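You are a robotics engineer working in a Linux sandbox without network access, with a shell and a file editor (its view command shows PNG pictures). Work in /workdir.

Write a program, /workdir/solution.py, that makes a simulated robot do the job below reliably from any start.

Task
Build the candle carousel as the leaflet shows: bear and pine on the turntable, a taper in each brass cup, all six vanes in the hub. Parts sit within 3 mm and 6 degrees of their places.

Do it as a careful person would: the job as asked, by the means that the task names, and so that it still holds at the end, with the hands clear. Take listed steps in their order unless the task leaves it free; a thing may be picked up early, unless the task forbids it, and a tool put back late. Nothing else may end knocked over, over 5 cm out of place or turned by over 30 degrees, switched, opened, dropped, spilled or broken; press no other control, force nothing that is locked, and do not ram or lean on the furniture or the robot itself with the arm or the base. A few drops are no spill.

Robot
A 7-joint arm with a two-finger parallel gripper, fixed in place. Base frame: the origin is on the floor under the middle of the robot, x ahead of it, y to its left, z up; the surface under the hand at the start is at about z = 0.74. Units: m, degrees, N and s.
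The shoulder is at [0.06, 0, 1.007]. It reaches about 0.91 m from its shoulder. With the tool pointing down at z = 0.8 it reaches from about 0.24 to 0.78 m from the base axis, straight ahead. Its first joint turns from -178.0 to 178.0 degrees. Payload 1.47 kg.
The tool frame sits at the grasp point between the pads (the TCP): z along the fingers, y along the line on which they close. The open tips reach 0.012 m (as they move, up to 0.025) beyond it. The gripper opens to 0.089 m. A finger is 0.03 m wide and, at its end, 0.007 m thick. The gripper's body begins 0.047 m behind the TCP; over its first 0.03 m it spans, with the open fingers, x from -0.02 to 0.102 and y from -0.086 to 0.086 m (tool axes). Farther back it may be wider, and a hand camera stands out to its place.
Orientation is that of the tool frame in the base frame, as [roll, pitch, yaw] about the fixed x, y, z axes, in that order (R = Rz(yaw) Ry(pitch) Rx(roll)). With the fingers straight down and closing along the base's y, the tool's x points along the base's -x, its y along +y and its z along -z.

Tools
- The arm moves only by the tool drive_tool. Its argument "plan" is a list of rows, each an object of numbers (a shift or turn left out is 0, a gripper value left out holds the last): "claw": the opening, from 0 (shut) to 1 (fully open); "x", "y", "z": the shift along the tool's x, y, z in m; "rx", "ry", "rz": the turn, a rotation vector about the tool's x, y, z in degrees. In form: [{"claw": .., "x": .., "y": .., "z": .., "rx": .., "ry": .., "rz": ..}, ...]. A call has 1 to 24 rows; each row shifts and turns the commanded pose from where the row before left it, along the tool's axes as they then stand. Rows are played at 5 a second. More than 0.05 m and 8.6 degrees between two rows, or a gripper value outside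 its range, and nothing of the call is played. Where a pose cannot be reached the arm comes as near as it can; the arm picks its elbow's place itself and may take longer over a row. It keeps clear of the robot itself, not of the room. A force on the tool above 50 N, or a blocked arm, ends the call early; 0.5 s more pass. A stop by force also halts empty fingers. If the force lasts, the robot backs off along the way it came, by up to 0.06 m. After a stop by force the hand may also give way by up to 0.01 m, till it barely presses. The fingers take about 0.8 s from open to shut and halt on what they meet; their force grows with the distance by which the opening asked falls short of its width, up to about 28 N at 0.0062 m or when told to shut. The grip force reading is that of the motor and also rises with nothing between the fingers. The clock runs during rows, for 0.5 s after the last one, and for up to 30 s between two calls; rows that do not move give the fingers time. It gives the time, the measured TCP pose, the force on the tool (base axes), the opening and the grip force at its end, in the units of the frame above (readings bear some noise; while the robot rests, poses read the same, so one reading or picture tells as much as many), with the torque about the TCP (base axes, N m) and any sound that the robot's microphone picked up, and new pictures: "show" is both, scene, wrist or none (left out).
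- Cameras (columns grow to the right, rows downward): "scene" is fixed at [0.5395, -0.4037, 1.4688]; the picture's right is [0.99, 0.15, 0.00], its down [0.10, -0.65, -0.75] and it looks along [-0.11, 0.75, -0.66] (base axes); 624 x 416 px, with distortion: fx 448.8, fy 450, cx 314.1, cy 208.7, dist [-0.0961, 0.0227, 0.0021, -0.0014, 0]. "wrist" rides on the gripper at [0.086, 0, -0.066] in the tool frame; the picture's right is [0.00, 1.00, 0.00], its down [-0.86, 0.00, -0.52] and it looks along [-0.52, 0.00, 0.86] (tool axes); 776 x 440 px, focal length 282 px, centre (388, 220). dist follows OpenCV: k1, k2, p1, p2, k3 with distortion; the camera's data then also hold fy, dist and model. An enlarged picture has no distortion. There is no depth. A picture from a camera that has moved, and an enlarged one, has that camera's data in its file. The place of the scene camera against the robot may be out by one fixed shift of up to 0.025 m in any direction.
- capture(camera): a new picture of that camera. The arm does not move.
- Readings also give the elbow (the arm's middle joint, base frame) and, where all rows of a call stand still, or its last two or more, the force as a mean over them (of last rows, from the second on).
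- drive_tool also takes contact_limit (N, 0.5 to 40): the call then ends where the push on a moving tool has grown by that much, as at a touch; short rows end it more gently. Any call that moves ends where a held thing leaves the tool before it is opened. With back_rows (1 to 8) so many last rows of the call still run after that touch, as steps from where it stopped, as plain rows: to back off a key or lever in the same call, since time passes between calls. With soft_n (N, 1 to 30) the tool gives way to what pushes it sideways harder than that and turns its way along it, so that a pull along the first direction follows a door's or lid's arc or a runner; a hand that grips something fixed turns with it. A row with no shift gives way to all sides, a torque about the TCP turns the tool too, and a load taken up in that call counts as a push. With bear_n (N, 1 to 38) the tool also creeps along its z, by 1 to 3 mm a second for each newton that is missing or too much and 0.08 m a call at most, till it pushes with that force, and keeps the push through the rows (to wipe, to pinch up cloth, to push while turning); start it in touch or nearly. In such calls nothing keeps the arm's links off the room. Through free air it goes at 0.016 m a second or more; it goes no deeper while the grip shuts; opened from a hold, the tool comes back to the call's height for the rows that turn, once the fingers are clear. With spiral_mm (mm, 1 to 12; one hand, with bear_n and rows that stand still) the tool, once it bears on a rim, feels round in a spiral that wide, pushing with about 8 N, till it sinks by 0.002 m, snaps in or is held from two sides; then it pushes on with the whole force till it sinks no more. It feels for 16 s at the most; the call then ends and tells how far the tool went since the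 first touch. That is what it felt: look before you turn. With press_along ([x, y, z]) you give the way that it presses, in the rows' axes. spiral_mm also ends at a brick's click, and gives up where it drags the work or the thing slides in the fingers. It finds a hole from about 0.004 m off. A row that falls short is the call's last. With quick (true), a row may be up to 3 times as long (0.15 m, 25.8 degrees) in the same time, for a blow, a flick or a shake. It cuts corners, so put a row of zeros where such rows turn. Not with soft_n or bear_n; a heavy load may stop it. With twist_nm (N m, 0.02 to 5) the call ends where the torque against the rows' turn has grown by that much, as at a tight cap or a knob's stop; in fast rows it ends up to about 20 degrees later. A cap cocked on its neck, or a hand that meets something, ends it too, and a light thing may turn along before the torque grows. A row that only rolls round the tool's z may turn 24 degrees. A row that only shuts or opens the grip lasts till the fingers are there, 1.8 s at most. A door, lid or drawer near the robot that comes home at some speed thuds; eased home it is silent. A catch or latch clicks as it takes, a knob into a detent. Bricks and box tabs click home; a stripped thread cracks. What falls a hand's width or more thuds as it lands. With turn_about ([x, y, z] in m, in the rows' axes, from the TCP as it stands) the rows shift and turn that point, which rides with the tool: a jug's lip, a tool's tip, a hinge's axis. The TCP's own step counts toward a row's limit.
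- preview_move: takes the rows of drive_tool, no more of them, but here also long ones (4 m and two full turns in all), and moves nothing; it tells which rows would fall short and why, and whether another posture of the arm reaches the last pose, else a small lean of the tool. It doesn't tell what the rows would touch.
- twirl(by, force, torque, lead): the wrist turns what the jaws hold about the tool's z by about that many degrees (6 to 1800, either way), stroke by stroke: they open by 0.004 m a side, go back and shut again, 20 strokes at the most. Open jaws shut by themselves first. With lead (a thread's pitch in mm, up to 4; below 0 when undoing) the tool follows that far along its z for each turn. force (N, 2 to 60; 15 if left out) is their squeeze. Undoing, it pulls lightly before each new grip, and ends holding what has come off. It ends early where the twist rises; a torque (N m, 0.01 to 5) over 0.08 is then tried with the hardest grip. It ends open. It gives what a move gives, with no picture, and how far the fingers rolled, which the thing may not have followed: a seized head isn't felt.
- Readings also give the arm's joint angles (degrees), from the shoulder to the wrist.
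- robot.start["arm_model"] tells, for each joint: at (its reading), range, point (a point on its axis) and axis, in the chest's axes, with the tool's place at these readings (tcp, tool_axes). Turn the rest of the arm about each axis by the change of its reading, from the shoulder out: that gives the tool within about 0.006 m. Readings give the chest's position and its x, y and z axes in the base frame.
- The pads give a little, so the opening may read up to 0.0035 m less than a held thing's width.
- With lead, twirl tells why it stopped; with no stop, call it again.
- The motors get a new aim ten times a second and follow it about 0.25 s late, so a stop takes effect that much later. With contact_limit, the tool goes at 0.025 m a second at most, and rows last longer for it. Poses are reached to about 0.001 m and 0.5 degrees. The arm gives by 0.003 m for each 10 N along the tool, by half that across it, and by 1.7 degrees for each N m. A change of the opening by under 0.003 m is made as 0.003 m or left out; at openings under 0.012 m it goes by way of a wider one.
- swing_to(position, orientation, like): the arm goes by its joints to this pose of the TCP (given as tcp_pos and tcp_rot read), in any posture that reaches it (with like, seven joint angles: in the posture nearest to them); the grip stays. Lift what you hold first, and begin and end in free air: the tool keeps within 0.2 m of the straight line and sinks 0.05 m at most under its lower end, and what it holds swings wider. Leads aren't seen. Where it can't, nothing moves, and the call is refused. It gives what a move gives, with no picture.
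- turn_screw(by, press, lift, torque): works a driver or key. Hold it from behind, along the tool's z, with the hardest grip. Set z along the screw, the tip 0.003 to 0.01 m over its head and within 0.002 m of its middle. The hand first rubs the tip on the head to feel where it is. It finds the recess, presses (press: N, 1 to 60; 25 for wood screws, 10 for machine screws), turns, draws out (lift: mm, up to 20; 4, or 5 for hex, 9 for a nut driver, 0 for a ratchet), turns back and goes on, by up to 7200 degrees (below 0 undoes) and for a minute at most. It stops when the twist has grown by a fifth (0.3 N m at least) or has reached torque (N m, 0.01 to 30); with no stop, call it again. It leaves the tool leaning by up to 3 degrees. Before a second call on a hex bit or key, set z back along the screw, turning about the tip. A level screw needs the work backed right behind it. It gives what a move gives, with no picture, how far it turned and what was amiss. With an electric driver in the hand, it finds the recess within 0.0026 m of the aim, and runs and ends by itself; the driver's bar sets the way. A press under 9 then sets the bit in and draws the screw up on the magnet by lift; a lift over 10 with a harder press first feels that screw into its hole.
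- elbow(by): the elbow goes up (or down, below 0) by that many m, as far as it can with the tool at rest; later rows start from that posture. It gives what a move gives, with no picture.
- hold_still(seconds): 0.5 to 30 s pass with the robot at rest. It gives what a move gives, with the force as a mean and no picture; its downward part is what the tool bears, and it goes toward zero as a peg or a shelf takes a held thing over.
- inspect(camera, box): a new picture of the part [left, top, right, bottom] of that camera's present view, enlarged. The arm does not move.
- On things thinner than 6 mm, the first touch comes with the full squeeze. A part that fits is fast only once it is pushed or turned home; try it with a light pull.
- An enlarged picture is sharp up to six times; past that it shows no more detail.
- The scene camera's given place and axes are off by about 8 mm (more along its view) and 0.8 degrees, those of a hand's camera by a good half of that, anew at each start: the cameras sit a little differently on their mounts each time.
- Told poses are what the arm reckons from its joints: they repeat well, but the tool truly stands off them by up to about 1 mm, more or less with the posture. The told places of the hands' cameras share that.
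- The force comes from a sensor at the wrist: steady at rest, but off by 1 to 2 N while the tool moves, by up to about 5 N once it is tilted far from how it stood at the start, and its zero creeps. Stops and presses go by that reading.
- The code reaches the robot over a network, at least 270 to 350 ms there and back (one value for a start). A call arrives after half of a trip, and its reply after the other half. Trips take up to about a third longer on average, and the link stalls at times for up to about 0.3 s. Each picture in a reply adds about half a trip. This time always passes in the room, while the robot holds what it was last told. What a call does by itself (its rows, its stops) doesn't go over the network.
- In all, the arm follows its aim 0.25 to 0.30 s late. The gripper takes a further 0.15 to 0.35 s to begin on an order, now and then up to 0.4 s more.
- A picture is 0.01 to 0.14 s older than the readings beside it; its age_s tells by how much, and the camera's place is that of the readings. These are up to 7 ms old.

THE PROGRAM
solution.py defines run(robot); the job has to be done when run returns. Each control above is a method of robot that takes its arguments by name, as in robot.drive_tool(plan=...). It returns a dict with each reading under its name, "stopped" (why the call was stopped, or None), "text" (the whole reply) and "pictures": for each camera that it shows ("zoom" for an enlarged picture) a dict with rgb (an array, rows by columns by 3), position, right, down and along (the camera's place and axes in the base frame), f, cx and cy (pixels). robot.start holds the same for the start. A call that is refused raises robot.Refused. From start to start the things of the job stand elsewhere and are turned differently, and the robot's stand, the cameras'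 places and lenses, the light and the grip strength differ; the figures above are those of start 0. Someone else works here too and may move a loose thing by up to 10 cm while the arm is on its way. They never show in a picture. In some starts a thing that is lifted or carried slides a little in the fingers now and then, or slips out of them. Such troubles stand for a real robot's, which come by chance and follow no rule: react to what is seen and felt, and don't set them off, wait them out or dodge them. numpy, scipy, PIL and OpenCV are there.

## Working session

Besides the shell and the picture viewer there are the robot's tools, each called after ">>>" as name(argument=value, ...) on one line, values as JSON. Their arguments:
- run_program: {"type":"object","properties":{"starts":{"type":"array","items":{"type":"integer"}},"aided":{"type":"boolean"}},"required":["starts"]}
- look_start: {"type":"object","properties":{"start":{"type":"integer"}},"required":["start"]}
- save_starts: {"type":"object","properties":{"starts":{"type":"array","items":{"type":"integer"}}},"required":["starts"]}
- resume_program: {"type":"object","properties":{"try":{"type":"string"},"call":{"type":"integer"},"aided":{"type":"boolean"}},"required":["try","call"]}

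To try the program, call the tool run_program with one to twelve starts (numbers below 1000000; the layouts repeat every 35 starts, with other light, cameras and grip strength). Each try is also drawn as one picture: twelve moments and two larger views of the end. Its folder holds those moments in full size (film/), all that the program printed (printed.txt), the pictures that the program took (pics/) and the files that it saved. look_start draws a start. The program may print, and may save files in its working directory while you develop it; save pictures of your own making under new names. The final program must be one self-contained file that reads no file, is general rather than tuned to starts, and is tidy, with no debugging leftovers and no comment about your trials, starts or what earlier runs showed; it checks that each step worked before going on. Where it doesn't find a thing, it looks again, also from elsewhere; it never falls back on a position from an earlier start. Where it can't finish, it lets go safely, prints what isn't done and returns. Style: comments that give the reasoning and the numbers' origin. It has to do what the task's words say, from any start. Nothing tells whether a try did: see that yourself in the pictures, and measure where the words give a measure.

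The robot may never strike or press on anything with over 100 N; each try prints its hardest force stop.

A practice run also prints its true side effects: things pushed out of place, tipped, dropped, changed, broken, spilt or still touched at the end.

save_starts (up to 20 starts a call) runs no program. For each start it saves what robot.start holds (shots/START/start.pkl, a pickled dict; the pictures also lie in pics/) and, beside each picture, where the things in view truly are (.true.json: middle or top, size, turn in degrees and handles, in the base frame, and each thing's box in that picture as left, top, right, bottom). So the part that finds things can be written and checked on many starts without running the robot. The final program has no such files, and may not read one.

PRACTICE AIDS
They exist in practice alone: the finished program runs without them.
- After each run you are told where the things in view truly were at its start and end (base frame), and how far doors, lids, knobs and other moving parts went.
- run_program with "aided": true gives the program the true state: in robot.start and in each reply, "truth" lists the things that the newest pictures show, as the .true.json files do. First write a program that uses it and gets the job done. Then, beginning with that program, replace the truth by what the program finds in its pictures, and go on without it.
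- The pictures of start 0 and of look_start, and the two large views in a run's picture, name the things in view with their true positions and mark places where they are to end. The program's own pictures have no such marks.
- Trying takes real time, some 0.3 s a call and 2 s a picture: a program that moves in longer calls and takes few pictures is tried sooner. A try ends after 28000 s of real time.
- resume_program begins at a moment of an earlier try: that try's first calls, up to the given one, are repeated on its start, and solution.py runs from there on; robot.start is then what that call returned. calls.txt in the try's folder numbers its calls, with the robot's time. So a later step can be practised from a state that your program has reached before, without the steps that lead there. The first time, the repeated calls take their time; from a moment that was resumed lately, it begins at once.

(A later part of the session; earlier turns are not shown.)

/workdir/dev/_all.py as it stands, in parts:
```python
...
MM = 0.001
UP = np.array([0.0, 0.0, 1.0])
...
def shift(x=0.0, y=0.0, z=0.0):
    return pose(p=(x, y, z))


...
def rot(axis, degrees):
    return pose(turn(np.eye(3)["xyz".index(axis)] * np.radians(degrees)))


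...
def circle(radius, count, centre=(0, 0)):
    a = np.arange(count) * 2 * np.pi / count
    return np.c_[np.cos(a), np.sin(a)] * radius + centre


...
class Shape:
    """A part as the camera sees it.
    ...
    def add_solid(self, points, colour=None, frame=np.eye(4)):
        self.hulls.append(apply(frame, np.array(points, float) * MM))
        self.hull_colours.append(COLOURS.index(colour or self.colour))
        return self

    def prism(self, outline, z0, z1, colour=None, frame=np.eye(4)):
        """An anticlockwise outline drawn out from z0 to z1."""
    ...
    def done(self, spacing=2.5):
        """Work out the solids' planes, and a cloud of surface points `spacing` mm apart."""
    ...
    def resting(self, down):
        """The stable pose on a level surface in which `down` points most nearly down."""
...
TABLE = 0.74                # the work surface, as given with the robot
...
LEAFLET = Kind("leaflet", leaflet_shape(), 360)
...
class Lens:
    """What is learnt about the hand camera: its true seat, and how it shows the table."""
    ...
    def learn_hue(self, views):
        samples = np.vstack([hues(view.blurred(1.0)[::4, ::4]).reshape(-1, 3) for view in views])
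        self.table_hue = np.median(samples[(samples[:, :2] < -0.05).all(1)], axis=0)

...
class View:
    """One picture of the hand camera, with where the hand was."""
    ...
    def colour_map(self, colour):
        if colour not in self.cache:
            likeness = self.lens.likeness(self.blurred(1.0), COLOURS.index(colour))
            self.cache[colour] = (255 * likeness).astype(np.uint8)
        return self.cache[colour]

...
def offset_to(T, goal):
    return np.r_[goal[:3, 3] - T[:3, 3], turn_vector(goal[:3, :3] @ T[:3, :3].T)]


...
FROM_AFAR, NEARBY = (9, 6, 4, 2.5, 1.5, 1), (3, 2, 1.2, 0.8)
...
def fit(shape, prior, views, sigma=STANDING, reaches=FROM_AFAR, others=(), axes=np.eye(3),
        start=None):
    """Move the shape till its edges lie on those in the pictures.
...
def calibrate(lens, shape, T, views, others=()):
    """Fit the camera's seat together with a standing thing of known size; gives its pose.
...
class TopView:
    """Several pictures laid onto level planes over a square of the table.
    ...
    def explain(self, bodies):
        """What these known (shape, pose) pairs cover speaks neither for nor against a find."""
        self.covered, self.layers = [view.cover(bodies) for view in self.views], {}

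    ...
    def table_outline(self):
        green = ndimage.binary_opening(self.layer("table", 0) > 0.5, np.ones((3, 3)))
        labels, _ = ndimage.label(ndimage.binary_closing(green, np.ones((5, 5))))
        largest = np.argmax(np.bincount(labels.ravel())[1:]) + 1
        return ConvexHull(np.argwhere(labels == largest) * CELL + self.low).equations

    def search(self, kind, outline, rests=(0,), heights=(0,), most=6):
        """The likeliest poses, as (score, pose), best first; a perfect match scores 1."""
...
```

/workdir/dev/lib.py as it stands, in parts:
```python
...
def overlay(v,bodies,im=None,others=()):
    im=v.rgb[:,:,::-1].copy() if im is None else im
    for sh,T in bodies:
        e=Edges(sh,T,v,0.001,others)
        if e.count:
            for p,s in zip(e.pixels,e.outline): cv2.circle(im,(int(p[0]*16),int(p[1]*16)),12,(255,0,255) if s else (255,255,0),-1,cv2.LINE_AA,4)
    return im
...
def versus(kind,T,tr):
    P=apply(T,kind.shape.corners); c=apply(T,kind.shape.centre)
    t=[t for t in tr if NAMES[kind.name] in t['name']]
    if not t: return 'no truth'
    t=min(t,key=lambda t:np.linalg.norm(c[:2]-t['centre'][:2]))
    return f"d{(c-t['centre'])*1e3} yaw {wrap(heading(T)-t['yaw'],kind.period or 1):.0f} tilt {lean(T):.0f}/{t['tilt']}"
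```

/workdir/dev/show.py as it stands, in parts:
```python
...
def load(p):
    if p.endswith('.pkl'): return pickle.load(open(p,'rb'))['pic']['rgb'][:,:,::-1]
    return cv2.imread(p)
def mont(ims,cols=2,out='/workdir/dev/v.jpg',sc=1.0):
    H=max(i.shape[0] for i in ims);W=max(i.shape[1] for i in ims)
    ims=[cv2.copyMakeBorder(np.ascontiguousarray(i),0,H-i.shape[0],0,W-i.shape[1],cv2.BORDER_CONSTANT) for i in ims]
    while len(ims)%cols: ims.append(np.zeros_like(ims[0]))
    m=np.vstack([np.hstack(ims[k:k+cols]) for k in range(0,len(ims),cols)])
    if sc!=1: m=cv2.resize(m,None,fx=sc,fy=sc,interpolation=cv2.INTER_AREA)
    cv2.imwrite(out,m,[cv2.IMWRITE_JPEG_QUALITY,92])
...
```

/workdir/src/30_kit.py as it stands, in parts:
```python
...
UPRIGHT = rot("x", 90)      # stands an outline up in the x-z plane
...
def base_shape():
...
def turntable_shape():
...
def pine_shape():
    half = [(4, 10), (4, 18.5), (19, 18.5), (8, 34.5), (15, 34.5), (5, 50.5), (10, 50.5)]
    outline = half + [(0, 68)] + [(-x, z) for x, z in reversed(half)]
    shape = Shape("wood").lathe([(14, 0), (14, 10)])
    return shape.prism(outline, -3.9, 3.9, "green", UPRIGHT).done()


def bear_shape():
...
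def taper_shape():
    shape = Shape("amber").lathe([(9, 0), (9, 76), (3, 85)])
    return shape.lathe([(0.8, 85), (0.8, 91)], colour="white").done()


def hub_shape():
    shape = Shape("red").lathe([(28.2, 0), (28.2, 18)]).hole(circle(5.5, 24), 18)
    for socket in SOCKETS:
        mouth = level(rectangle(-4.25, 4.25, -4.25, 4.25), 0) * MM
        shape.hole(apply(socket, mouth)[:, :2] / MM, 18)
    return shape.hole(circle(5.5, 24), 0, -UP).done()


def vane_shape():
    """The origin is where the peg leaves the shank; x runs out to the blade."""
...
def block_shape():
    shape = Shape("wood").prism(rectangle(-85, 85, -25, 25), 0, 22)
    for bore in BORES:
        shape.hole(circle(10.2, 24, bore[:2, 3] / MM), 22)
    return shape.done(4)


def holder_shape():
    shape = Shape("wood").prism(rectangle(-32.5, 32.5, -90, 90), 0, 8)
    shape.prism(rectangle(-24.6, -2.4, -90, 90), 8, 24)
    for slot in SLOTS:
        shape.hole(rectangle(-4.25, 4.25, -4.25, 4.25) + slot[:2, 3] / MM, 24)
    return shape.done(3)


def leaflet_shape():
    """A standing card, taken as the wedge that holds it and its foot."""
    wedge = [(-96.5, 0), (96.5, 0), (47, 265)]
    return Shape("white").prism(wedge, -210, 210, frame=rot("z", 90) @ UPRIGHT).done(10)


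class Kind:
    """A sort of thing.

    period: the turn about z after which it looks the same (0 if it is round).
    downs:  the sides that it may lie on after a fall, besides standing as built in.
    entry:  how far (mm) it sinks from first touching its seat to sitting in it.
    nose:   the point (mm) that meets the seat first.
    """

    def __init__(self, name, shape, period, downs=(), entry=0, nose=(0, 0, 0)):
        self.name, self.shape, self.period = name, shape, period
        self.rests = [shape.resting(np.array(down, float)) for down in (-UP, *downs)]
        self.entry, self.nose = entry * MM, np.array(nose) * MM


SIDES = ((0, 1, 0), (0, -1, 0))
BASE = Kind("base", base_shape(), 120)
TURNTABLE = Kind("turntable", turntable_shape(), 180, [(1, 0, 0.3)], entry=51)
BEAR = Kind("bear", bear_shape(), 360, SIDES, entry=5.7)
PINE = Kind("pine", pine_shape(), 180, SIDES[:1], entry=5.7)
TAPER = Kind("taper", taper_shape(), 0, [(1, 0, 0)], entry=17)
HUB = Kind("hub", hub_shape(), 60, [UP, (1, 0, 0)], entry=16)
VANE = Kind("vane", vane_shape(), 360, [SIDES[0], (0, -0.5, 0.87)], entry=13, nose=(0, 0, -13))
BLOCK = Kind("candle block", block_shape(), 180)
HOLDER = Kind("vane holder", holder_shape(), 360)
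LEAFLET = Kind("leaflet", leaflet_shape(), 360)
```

View /workdir/start0/pics/000_scene.png

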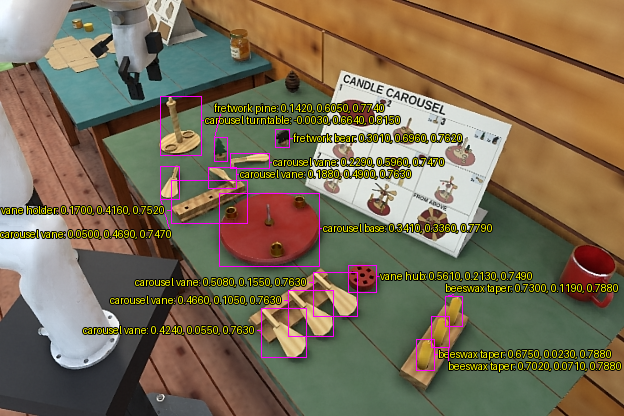

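```bash
cd /workdir && python3 - <<'E'
import json,glob,numpy as np
print(json.load(open(glob.glob('shots/0/pics/*scene*.true.json')[0]))[0] if isinstance(json.load(open(glob.glob('shots/0/pics/*scene*.true.json')[0])),list) else list(json.load(open(glob.glob('shots/0/pics/*scene*.true.json')[0])).keys()))
import pickle
o,tr=pickle.load(open('runs/014_start33/data.pkl','rb'))
for t in tr: print({k:v for k,v in t.items() if k!='box'})
E
cat dev/show.py; ls shots/0 shots/0/pics
```

```text
['time_s', 'things']
{'name': 'carousel base', 'centre': [0.451, 0.228, 0.779], 'size': [0.23, 0.23, 0.078], 'yaw': 134.0, 'tilt': 0, 'foot_top_z': [0.74, 0.818]}
{'name': 'carousel turntable', 'centre': [0.103, 0.61, 0.815], 'size': [0.12, 0.12, 0.151], 'yaw': 164.0, 'tilt': 0, 'foot_top_z': [0.74, 0.891]}
{'name': 'fretwork bear', 'centre': [0.237, 0.568, 0.762], 'size': [0.046, 0.028, 0.044], 'yaw': -29.0, 'tilt': 0, 'foot_top_z': [0.74, 0.784]}
{'name': 'fretwork pine', 'centre': [0.476, 0.435, 0.774], 'size': [0.038, 0.028, 0.068], 'yaw': -86.0, 'tilt': 0, 'foot_top_z': [0.74, 0.808]}
{'name': 'beeswax taper', 'centre': [0.707, -0.117, 0.788], 'size': [0.018, 0.018, 0.085], 'yaw': -58.0, 'tilt': 0, 'foot_top_z': [0.746, 0.831]}
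{'name': 'beeswax taper', 'centre': [0.754, -0.089, 0.788], 'size': [0.018, 0.018, 0.085], 'yaw': -58.0, 'tilt': 0, 'foot_top_z': [0.746, 0.831]}
{'name': 'beeswax taper', 'centre': [0.801, -0.06, 0.788], 'size': [0.018, 0.018, 0.085], 'yaw': -58.0, 'tilt': 0, 'foot_top_z': [0.746, 0.831]}
{'name': 'vane hub', 'centre': [0.691, -0.008, 0.749], 'size': [0.056, 0.057, 0.018], 'yaw': 130.0, 'tilt': 0, 'foot_top_z': [0.74, 0.758]}
{'name': 'carousel vane', 'centre': [0.13, 0.391, 0.747], 'size': [0.111, 0.041, 0.032], 'yaw': 93.0, 'tilt': 33, 'foot_top_z': [0.715, 0.78]}
{'name': 'carousel vane', 'centre': [0.324, 0.434, 0.748], 'size': [0.111, 0.041, 0.032], 'yaw': 41.0, 'tilt': 39, 'foot_top_z': [0.715, 0.78]}
{'name': 'carousel vane', 'centre': [0.395, 0.575, 0.747], 'size': [0.111, 0.041, 0.032], 'yaw': 153.0, 'tilt': 33, 'foot_top_z': [0.715, 0.78]}
{'name': 'carousel vane', 'centre': [0.553, 0.012, 0.763], 'size': [0.111, 0.041, 0.032], 'yaw': -42.0, 'tilt': 5, 'foot_top_z': [0.742, 0.784]}
{'name': 'carousel vane', 'centre': [0.72, 0.219, 0.747], 'size': [0.111, 0.041, 0.032], 'yaw': 120.0, 'tilt': 33, 'foot_top_z': [0.715, 0.78]}
{'name': 'carousel vane', 'centre': [0.767, 0.119, 0.747], 'size': [0.111, 0.041, 0.032], 'yaw': 52.0, 'tilt': 33, 'foot_top_z': [0.715, 0.78]}
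{'name': 'vane holder', 'centre': [0.305, 0.35, 0.752], 'size': [0.065, 0.18, 0.024], 'yaw': 140.0, 'tilt': 0, 'foot_top_z': [0.74, 0.764]}
{'name': 'vane holder', 'centre': [0.567, 0.087, 0.752], 'size': [0.065, 0.18, 0.024], 'yaw': -42.0, 'tilt': 0, 'foot_top_z': [0.74, 0.764]}
{'name': 'carousel leaflet', 'centre': [0.773, 0.425, 0.873], 'size': [0.42, 0.193, 0.265], 'yaw': -42.0, 'tilt': 0, 'foot_top_z': [0.74, 1.005]}
{'name': 'candle block', 'centre': [0.754, -0.089, 0.751], 'size': [0.17, 0.05, 0.022], 'yaw': 32.0, 'tilt': 0, 'foot_top_z': [0.74, 0.762]}
{'name': 'pine cone', 'centre': [0.413, 0.965, 0.779], 'size': [0.054, 0.051, 0.078], 'yaw': -45.0, 'tilt': 0, 'foot_top_z': [0.74, 0.818]}
{'name': 'enamel mug', 'centre': [1.161, 0.163, 0.783], 'size': [0.121, 0.082, 0.085], 'yaw': -75.0, 'tilt': 0, 'foot_top_z': [0.74, 0.825], 'handles': [[1.175, 0.111, 0.788]]}
import sys,pickle,cv2,numpy as np
def load(p):
    if p.endswith('.pkl'): return pickle.load(open(p,'rb'))['pic']['rgb'][:,:,::-1]
    return cv2.imread(p)
def mont(ims,cols=2,out='/workdir/dev/v.jpg',sc=1.0):
    H=max(i.shape[0] for i in ims);W=max(i.shape[1] for i in ims)
    ims=[cv2.copyMakeBorder(np.ascontiguousarray(i),0,H-i.shape[0],0,W-i.shape[1],cv2.BORDER_CONSTANT) for i in ims]
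    while len(ims)%cols: ims.append(np.zeros_like(ims[0]))
    m=np.vstack([np.hstack(ims[k:k+cols]) for k in range(0,len(ims),cols)])
    if sc!=1: m=cv2.resize(m,None,fx=sc,fy=sc,interpolation=cv2.INTER_AREA)
    cv2.imwrite(out,m,[cv2.IMWRITE_JPEG_QUALITY,92])
if __name__=='__main__':
    mont([load(p) for p in sys.argv[3:]],int(sys.argv[2]),sys.argv[1])
shots/0:
pics
start.pkl

shots/0/pics:
000_scene.json
000_scene.png
000_scene.true.json
000_wrist.json
000_wrist.png
000_wrist.true.json
```

```bash
cd /workdir && cat > dev/lay.py <<'E'
import json,glob,numpy as np,cv2
def things(s):
    T={}
    for f in glob.glob(f'/workdir/shots/{s}/pics/*.true.json'):
        for t in json.load(open(f))['things']:
            T[(t['name'],*np.round(t['centre'],2))]=t
    return list(T.values())
if __name__=='__main__':
    ims=[]
    for s in range(35):
        im=np.full((300,270,3),255,np.uint8)
        P=lambda p:(int((p[0]+0.2)*200),int(300-(p[1]+0.45)*200))
        cv2.circle(im,P((0.06,0)),4,(0,0,0),-1)
        for r in(.4,.6,.8): cv2.circle(im,P((0.06,0)),int(r*200),(210,210,210),1)
        for t in things(s):
            c=np.array(t['centre'][:2]);a=np.radians(t['yaw']);R=np.array([[np.cos(a),-np.sin(a)],[np.sin(a),np.cos(a)]])
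            n=t['name'];col={'base':(0,0,200),'turntable':(0,140,255),'bear':(0,0,0),'pine':(0,150,0),'taper':(0,200,200),'hub':(200,0,200),'vane':(255,0,0),'holder':(120,120,120),'leaflet':(180,180,180),'block':(120,120,120)}.get(n.split()[-1],(200,200,100))
            if n.split()[-1] in('base','turntable','hub'): cv2.circle(im,P(c),int(t['size'][0]*100),col,1);continue
            if n.split()[-1]=='vane':
                if t['tilt']>7 and abs(t['tilt']-33)>1: col=(255,150,0)
                cv2.arrowedLine(im,P(c-R@(.055,0)),P(c+R@(.055,0)),col,1,cv2.LINE_AA,tipLength=.3);continue
            q=np.array([(-1,-1),(1,-1),(1,1),(-1,1)])*t['size'][:2]/2@R.T+c
            cv2.polylines(im,[np.array([P(x) for x in q])],True,col,1,cv2.LINE_AA)
        cv2.putText(im,str(s),(5,20),0,.6,(0,0,0),2);ims.append(im)
    from show import mont
    mont(ims,7,'/workdir/dev/v.jpg')
E
cd dev && python3 lay.py
```

```text
(no output)
```

View /workdir/dev/v.jpg

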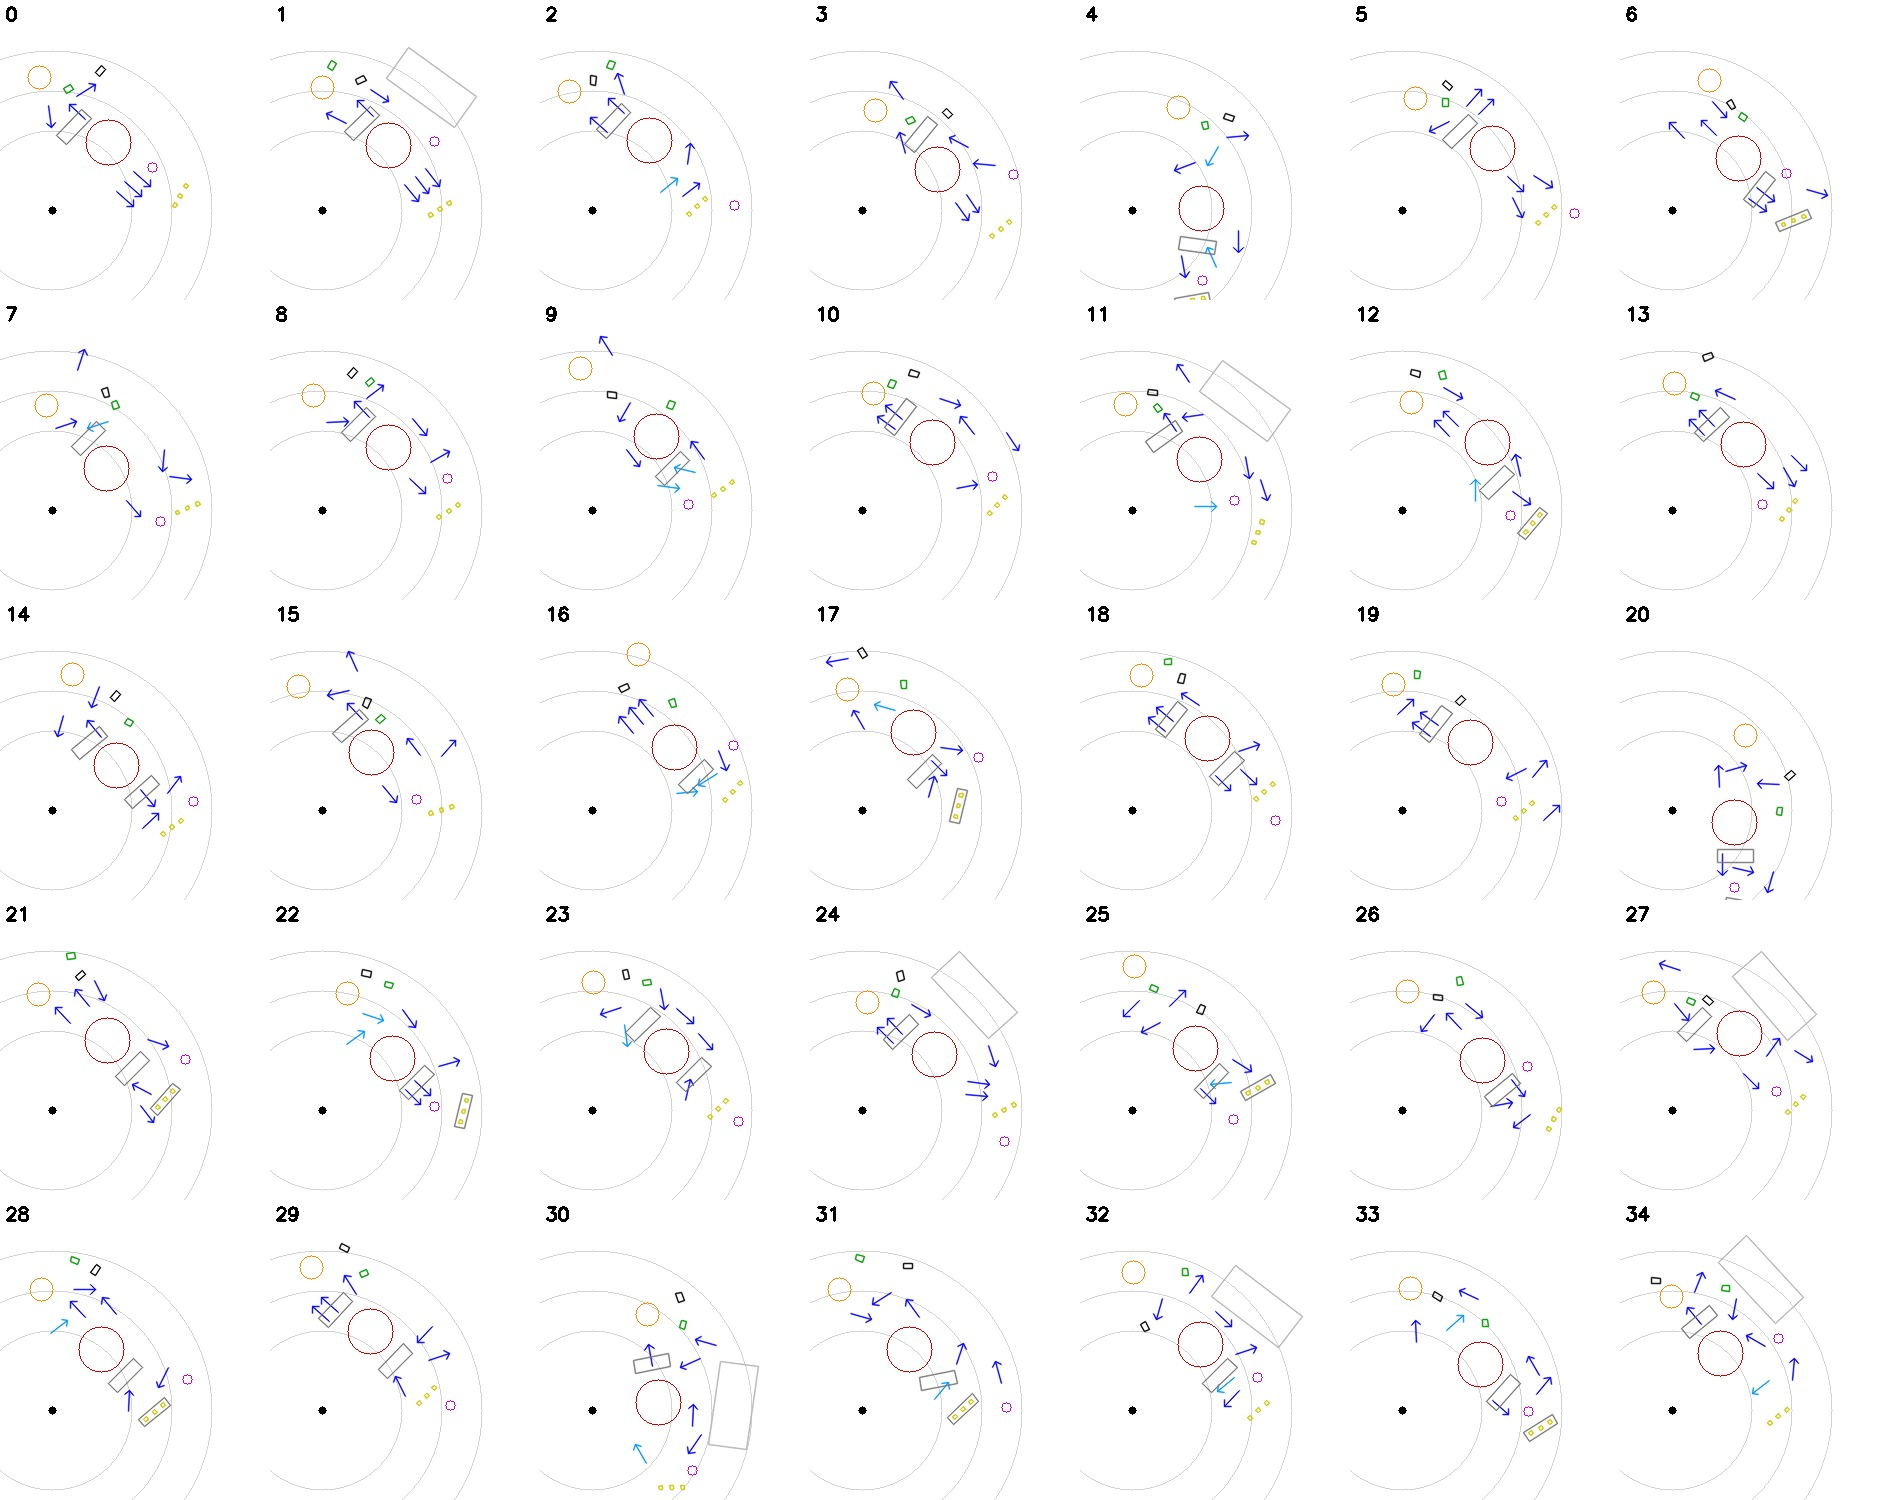

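```bash
cd /workdir/dev && cat > t4.py <<'E'
from lib import *
o,tr=pickle.load(open('../runs/014_start33/data.pkl','rb')); lens=Lens()
vs=[View(d['pic'],d['T'],d['width'],lens) for d in o if d['name']=='survey']
lens.learn_hue(vs)
t=[t for t in tr if 'leaflet' in t['name']][0]
T=shift(*t['centre'][:2],TABLE)@rot('z',t['yaw'])
mont([overlay(vs[k],[(LEAFLET.shape,T)]) for k in (1,2,6,7,8,3)],2,'v.jpg')
E
python3 t4.py
```

```text
(no output)
```

View /workdir/dev/v.jpg

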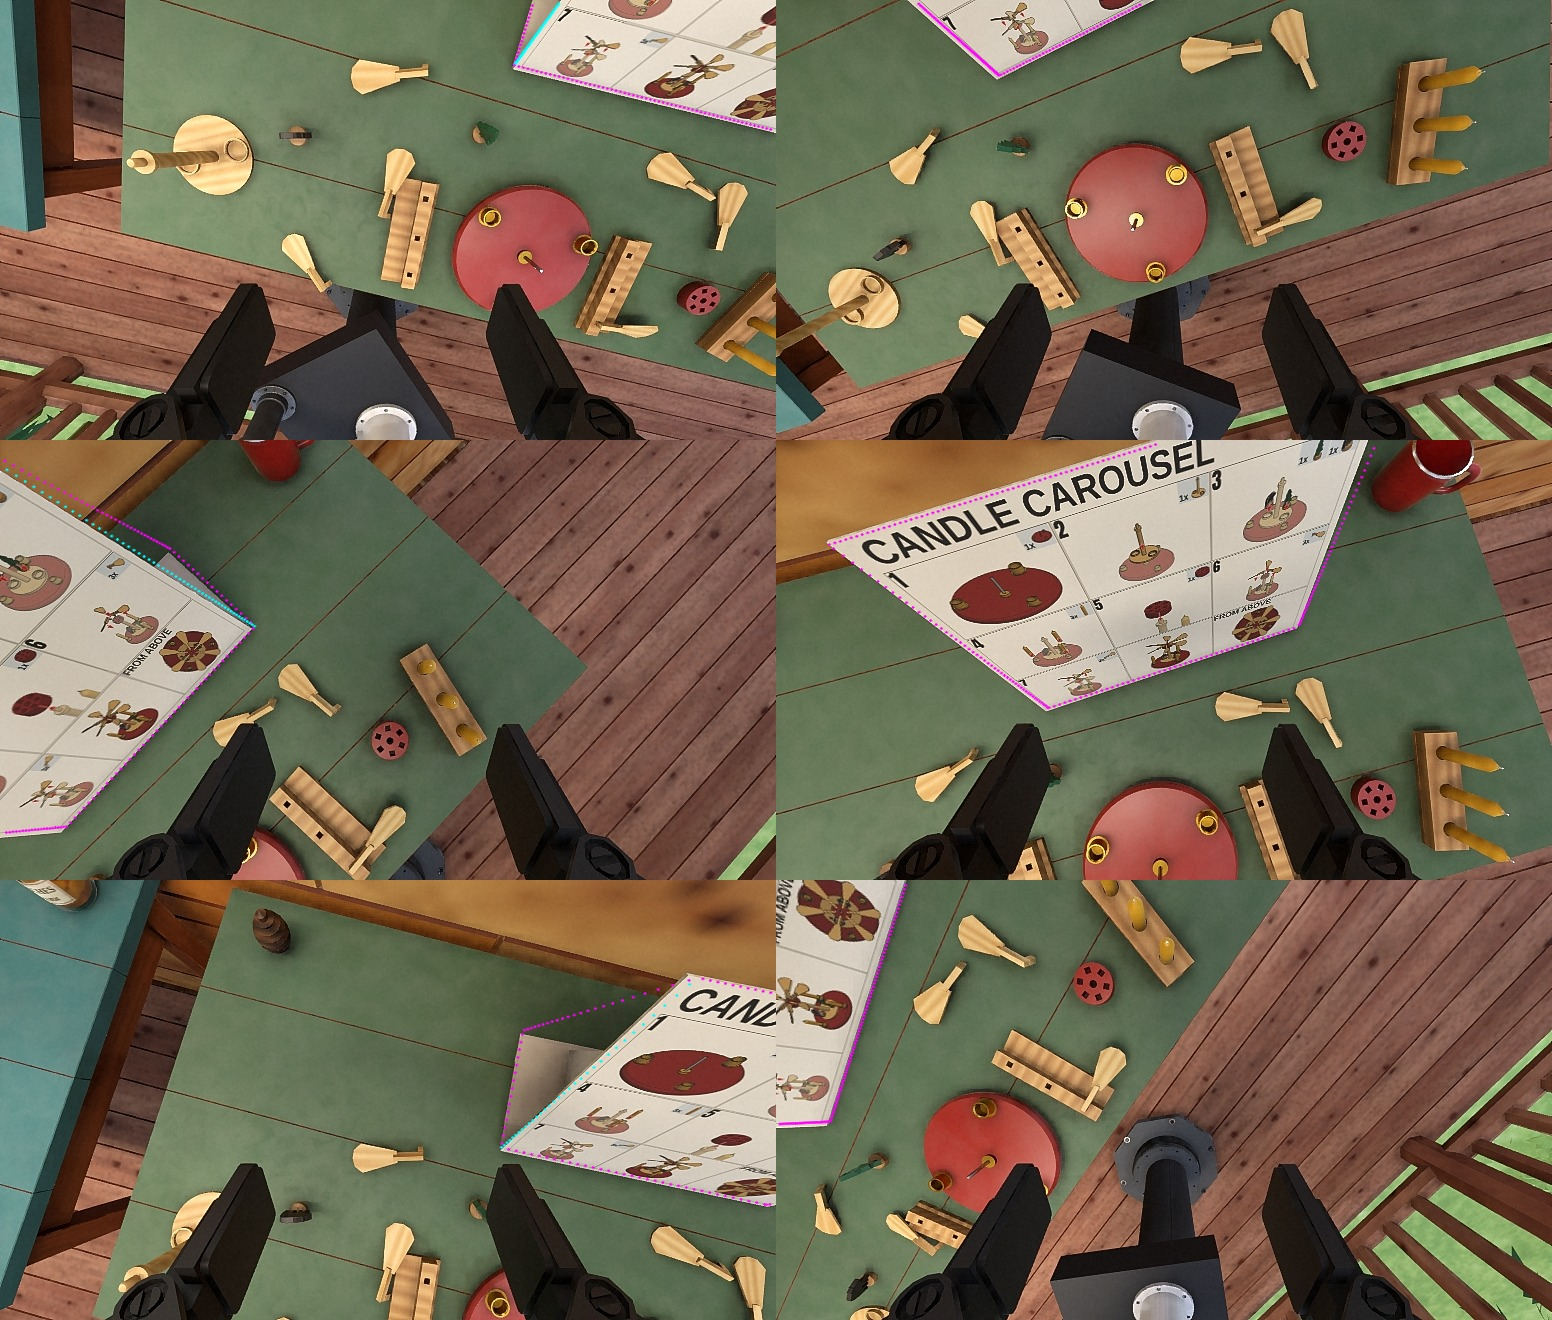

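```bash
cd /workdir && python3 - <<'E'
import re
s=open('src/30_kit.py').read()
a=s.index('def leaflet_shape'); 
s=s[:a]+'''def leaflet_shape():
    """A card that leans back over its foot."""
    card = [(-97, 0), (-94.5, 0), (47, 265), (45, 266)]
    shape = Shape("white").prism(card, -210, 210, frame=rot("z", 90) @ UPRIGHT)
    return shape.add_solid([(x, y, z) for x in (-205, 205) for y in (-90, 96) for z in (0, 3)]).done(8)


def spins(step, period):
    return [rot("z", angle) for angle in range(0, period, step)]


class Kind:
    """A sort of thing.

    period: the turn about z after which it looks the same (0 if it is round).
    doubts: moves that change its looks so little that a fit has to try each of them.
    downs:  the sides that it may lie on, besides standing as built in.
    entry:  how far (mm) it sinks from first touching its seat to sitting in it.
    nose:   the point (mm) that meets the seat first.
    """

    def __init__(self, name, count, shape, period, doubts=(np.eye(4),), downs=(), entry=0,
                 nose=(0, 0, 0)):
        self.name, self.count, self.shape = name, count, shape
        self.period, self.doubts = period, doubts
        self.rests = [shape.resting(np.array(down, float)) for down in (-UP, *downs)]
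        self.entry, self.nose = entry * MM, np.array(nose) * MM


SIDES = ((0, 1, 0), (0, -1, 0))
# A vane may lie propped on something, rolled and pitched about the middle of its blade.
PROPPED = [shift(0.07, 0, 0.006) @ rot("y", pitch) @ rot("x", roll) @ shift(-0.07, 0, -0.006)
           for pitch in (0, 14, -14, -28) for roll in (0, 25, -25)]
BASE = Kind("base", 1, base_shape(), 120, spins(15, 120))
TURNTABLE = Kind("turntable", 1, turntable_shape(), 180, spins(15, 180), [(1, 0, 0.3)], entry=51)
BEAR = Kind("bear", 1, bear_shape(), 360, spins(180, 360), SIDES, entry=5.7)
PINE = Kind("pine", 1, pine_shape(), 180, downs=SIDES[:1], entry=5.7)
TAPER = Kind("taper", 3, taper_shape(), 0, downs=[(1, 0, 0)], entry=17)
HUB = Kind("hub", 1, hub_shape(), 60, spins(15, 60), [UP, (1, 0, 0)], entry=16)
VANE = Kind("vane", 6, vane_shape(), 360, PROPPED, [SIDES[0], (0, -0.5, 0.87)], entry=13,
            nose=(0, 0, -13))
BLOCK = Kind("candle block", 1, block_shape(), 180)
HOLDER = Kind("vane holder", 2, holder_shape(), 360, spins(180, 360))
LEAFLET = Kind("leaflet", 1, leaflet_shape(), 360)
'''
open('src/30_kit.py','w').write(s)
E
cd dev && cat > t3.py <<'E'
from lib import *
for f in sys.argv[1:]:
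    o,tr=pickle.load(open(f+'/data.pkl','rb')); lens=Lens(); t0=time.time()
    V=lambda n:[View(d['pic'],d['T'],d['width'],lens) for d in o if d['name']==n]
    vs=V('survey'); lens.learn_hue(vs); top=TopView(vs,(0.45,0.2),0.85); out=top.table_outline()
    s,T=top.search(BASE,out)[0]; F=fit(BASE.shape,T,vs); print(f,'base',round(s,2),round(F.support,2),versus(BASE,F.pose,tr),round(time.time()-t0,1))
    T=calibrate(lens,BASE.shape,F.pose,V('base')+vs); m=offset_to(np.eye(4),lens.correction)
    known=[(BASE.shape,T)]
    for kind,n in((LEAFLET,1),(TAPER,3),(BLOCK,1)):
        top.explain(known); t0=time.time()
        c=top.search(kind,out,heights=(0.006,) if kind is TAPER else (0,),most=n+2); t1=time.time()
        R=(30,20,14,9,6,4,2) if kind is LEAFLET else FROM_AFAR
        for s,T in c[:n+1]:
            F=fit(kind.shape,T,vs,others=known,reaches=R); print('  ',kind.name,round(s,2),round(F.support,2),round(F.seen,1),versus(kind,T,tr),versus(kind,F.pose,tr))
        known+=[(kind.shape,fit(kind.shape,T,vs,others=known,reaches=R).pose) for s,T in c[:n]]
E
python3 t3.py ../runs/014_start33 ../runs/015_start{4,9,22}
```

```text
../runs/014_start33 base 0.87 0.32 d[-6.2 -0.8  0.6] yaw -0 tilt 0/0 1.3
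   leaflet 0.57 0.15 3.9 d[-54.8  18.9   0. ] yaw -6 tilt 0/0 d[-33.7  32.7   0.1] yaw 0 tilt 0/0
   leaflet 0.5 0.09 1.8 d[-11.1   4.1   0. ] yaw -180 tilt 0/0 d[-7.6 -3.8  0. ] yaw 178 tilt 0/0
   taper 0.39 0.47 5.5 d[-1.8  1.   3.5] yaw 0 tilt 0/0 d[-0.5 -0.6  3.6] yaw 0 tilt 0/0
   taper 0.38 0.02 0.8 d[ 94.2 400.    3.5] yaw 0 tilt 0/0 d[ 94.8 398.    3.5] yaw 0 tilt 0/0
   taper 0.38 0.0 0.0 d[139.2 571.    3.5] yaw 0 tilt 0/0 d[139.2 571.    3.5] yaw 0 tilt 0/0
   taper 0.37 0.15 0.3 d[ 97.2 607.    3.5] yaw 0 tilt 0/0 d[100.7 616.2   3.5] yaw 0 tilt 0/0
   candle block 0.51 0.34 5.2 d[-195.   183.3    0. ] yaw 16 tilt 0/0 d[-189.   183.2   -0.1] yaw 16 tilt 0/0
   candle block 0.51 0.15 4.5 d[-218.3  116.     0. ] yaw -74 tilt 0/0 d[-220.3  118.4    0. ] yaw -73 tilt 0/0
../runs/015_start4 base 0.9 0.32 d[-5.7 -0.7  0.5] yaw -2 tilt 0/0 1.1
   leaflet 0.58 0.13 4.2 d[ 0.9 53.6  0. ] yaw -6 tilt 0/0 d[-1.9 22.7  0. ] yaw -4 tilt 0/0
   leaflet 0.55 0.11 3.8 d[ -1.5 -56.4   0. ] yaw 12 tilt 0/0 d[  3.2 -48.1  -0. ] yaw 12 tilt 0/0
   taper 0.38 0.12 1.3 d[370.2 680.    3.5] yaw 0 tilt 0/0 d[371.5 677.2   3.5] yaw 0 tilt 0/0
   taper 0.34 0.08 1.8 d[370.2 704.    3.5] yaw 0 tilt 0/0 d[370.1 703.4   3.5] yaw -0 tilt 0/0
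   taper 0.34 0.57 2.3 d[-1.8  0.   3.5] yaw 0 tilt 0/0 d[-0.5  0.3  3.5] yaw 0 tilt 0/0
   taper 0.34 0.06 2.5 d[343.2 350.    3.5] yaw 0 tilt 0/0 d[338.8 347.9   3.5] yaw 0 tilt 0/0
   candle block 0.54 0.31 2.5 d[ 29.  279.4   0. ] yaw -10 tilt 0/0 d[ 28.9 276.6   0. ] yaw -12 tilt 0/0
   candle block 0.54 0.15 4.3 d[ 92.1 698.9   0. ] yaw 62 tilt 0/0 d[ 85.9 692.3  -0. ] yaw 68 tilt 0/0
../runs/015_start9 base 0.89 0.4 d[-3.1 -1.4  0.6] yaw 1 tilt 0/0 1.1
   leaflet 0.56 0.38 3.7 d[ -5.8 -33.1   0. ] yaw 5 tilt 0/0 d[2.1 0.2 0.7] yaw -1 tilt 0/0
   leaflet 0.51 0.14 2.2 d[  1.8 -36.9   0. ] yaw -175 tilt 0/0 d[  4.7 -50.4  -0. ] yaw -178 tilt 0/0
   taper 0.38 0.48 7.0 d[ 0.2 -2.   3.5] yaw 0 tilt 0/0 d[ 0.8 -1.1  3.5] yaw 0 tilt 0/0
   taper 0.38 0.11 0.3 d[-59.8 652.    3.5] yaw 0 tilt 0/0 d[-46.7 651.6   3.5] yaw -0 tilt 0/0
   taper 0.38 0.0 0.0 d[ 69.2 478.    3.5] yaw 0 tilt 0/0 d[ 69.2 478.    3.5] yaw 0 tilt 0/0
   taper 0.38 0.0 0.0 d[-86.8 688.    3.5] yaw 0 tilt 0/0 d[-85.8 682.1   3.5] yaw -0 tilt 0/0
   candle block 0.53 0.28 4.1 d[-499.6  354.5    0. ] yaw 18 tilt 0/0 d[-498.7  354.6    0. ] yaw 15 tilt 0/0
   candle block 0.51 0.22 4.0 d[-264.3  116.     0. ] yaw 6 tilt 0/0 d[-261.5  118.7    0. ] yaw 8 tilt 0/0
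../runs/015_start22 base 0.84 0.34 d[-3.  -0.3  0.5] yaw -5 tilt 0/0 1.1
   leaflet 0.55 0.33 3.8 d[-32.8  11.9   0. ] yaw -10 tilt 0/0 d[0.7 0.7 0.5] yaw -0 tilt 0/0
   leaflet 0.51 0.16 2.3 d[-13.  -13.9   0. ] yaw -178 tilt 0/0 d[-14.4 -17.2   0. ] yaw 179 tilt 0/0
   taper 0.44 0.53 6.1 d[-0.8 -1.   3.5] yaw 0 tilt 0/0 d[-0.2 -0.7  3.5] yaw 0 tilt 0/0
   taper 0.43 0.54 6.6 d[0.2 0.  3.5] yaw 0 tilt 0/0 d[ 0.4 -1.3  3.6] yaw -0 tilt 0/0
   taper 0.37 0.05 0.5 d[-42.8 662.    3.5] yaw 0 tilt 0/0 d[-41.  663.4   3.5] yaw -0 tilt 0/0
   taper 0.37 0.1 0.2 d[128.2 527.    3.5] yaw 0 tilt 0/0 d[131.6 535.8   3.5] yaw -0 tilt 0/0
   candle block 0.53 0.18 3.6 d[-269.6   88.5    0. ] yaw 50 tilt 0/0 d[-272.    92.2   -0. ] yaw 47 tilt 0/0
   candle block 0.51 0.37 5.0 d[-239.   148.3    0. ] yaw -28 tilt 0/0 d[-235.5  151.4    0. ] yaw -31 tilt 0/0
```

```bash
cd /workdir/dev && cat > t4.py <<'E'
from lib import *
ims=[]
for f,k in (('014_start33',7),('015_start4',5),('015_start9',7)):
    o,tr=pickle.load(open(f'../runs/{f}/data.pkl','rb')); lens=Lens()
    vs=[View(d['pic'],d['T'],d['width'],lens) for d in o if d['name']=='survey']
    lens.learn_hue(vs); v=vs[k]
    pal={'table':(0,90,0),'wood':(255,200,120),'red':(0,0,255),'amber':(0,220,255),'white':(255,255,255),'black':(120,0,120),'green':(0,255,0)}
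    im=sum(v.colour_map(c)[...,None]/255*np.array(p) for c,p in pal.items())
    ims+=[v.rgb[:,:,::-1],np.clip(im,0,255).astype(np.uint8)]
mont(ims,2,'v.jpg')
E
python3 t4.py
```

```text
(no output)
```

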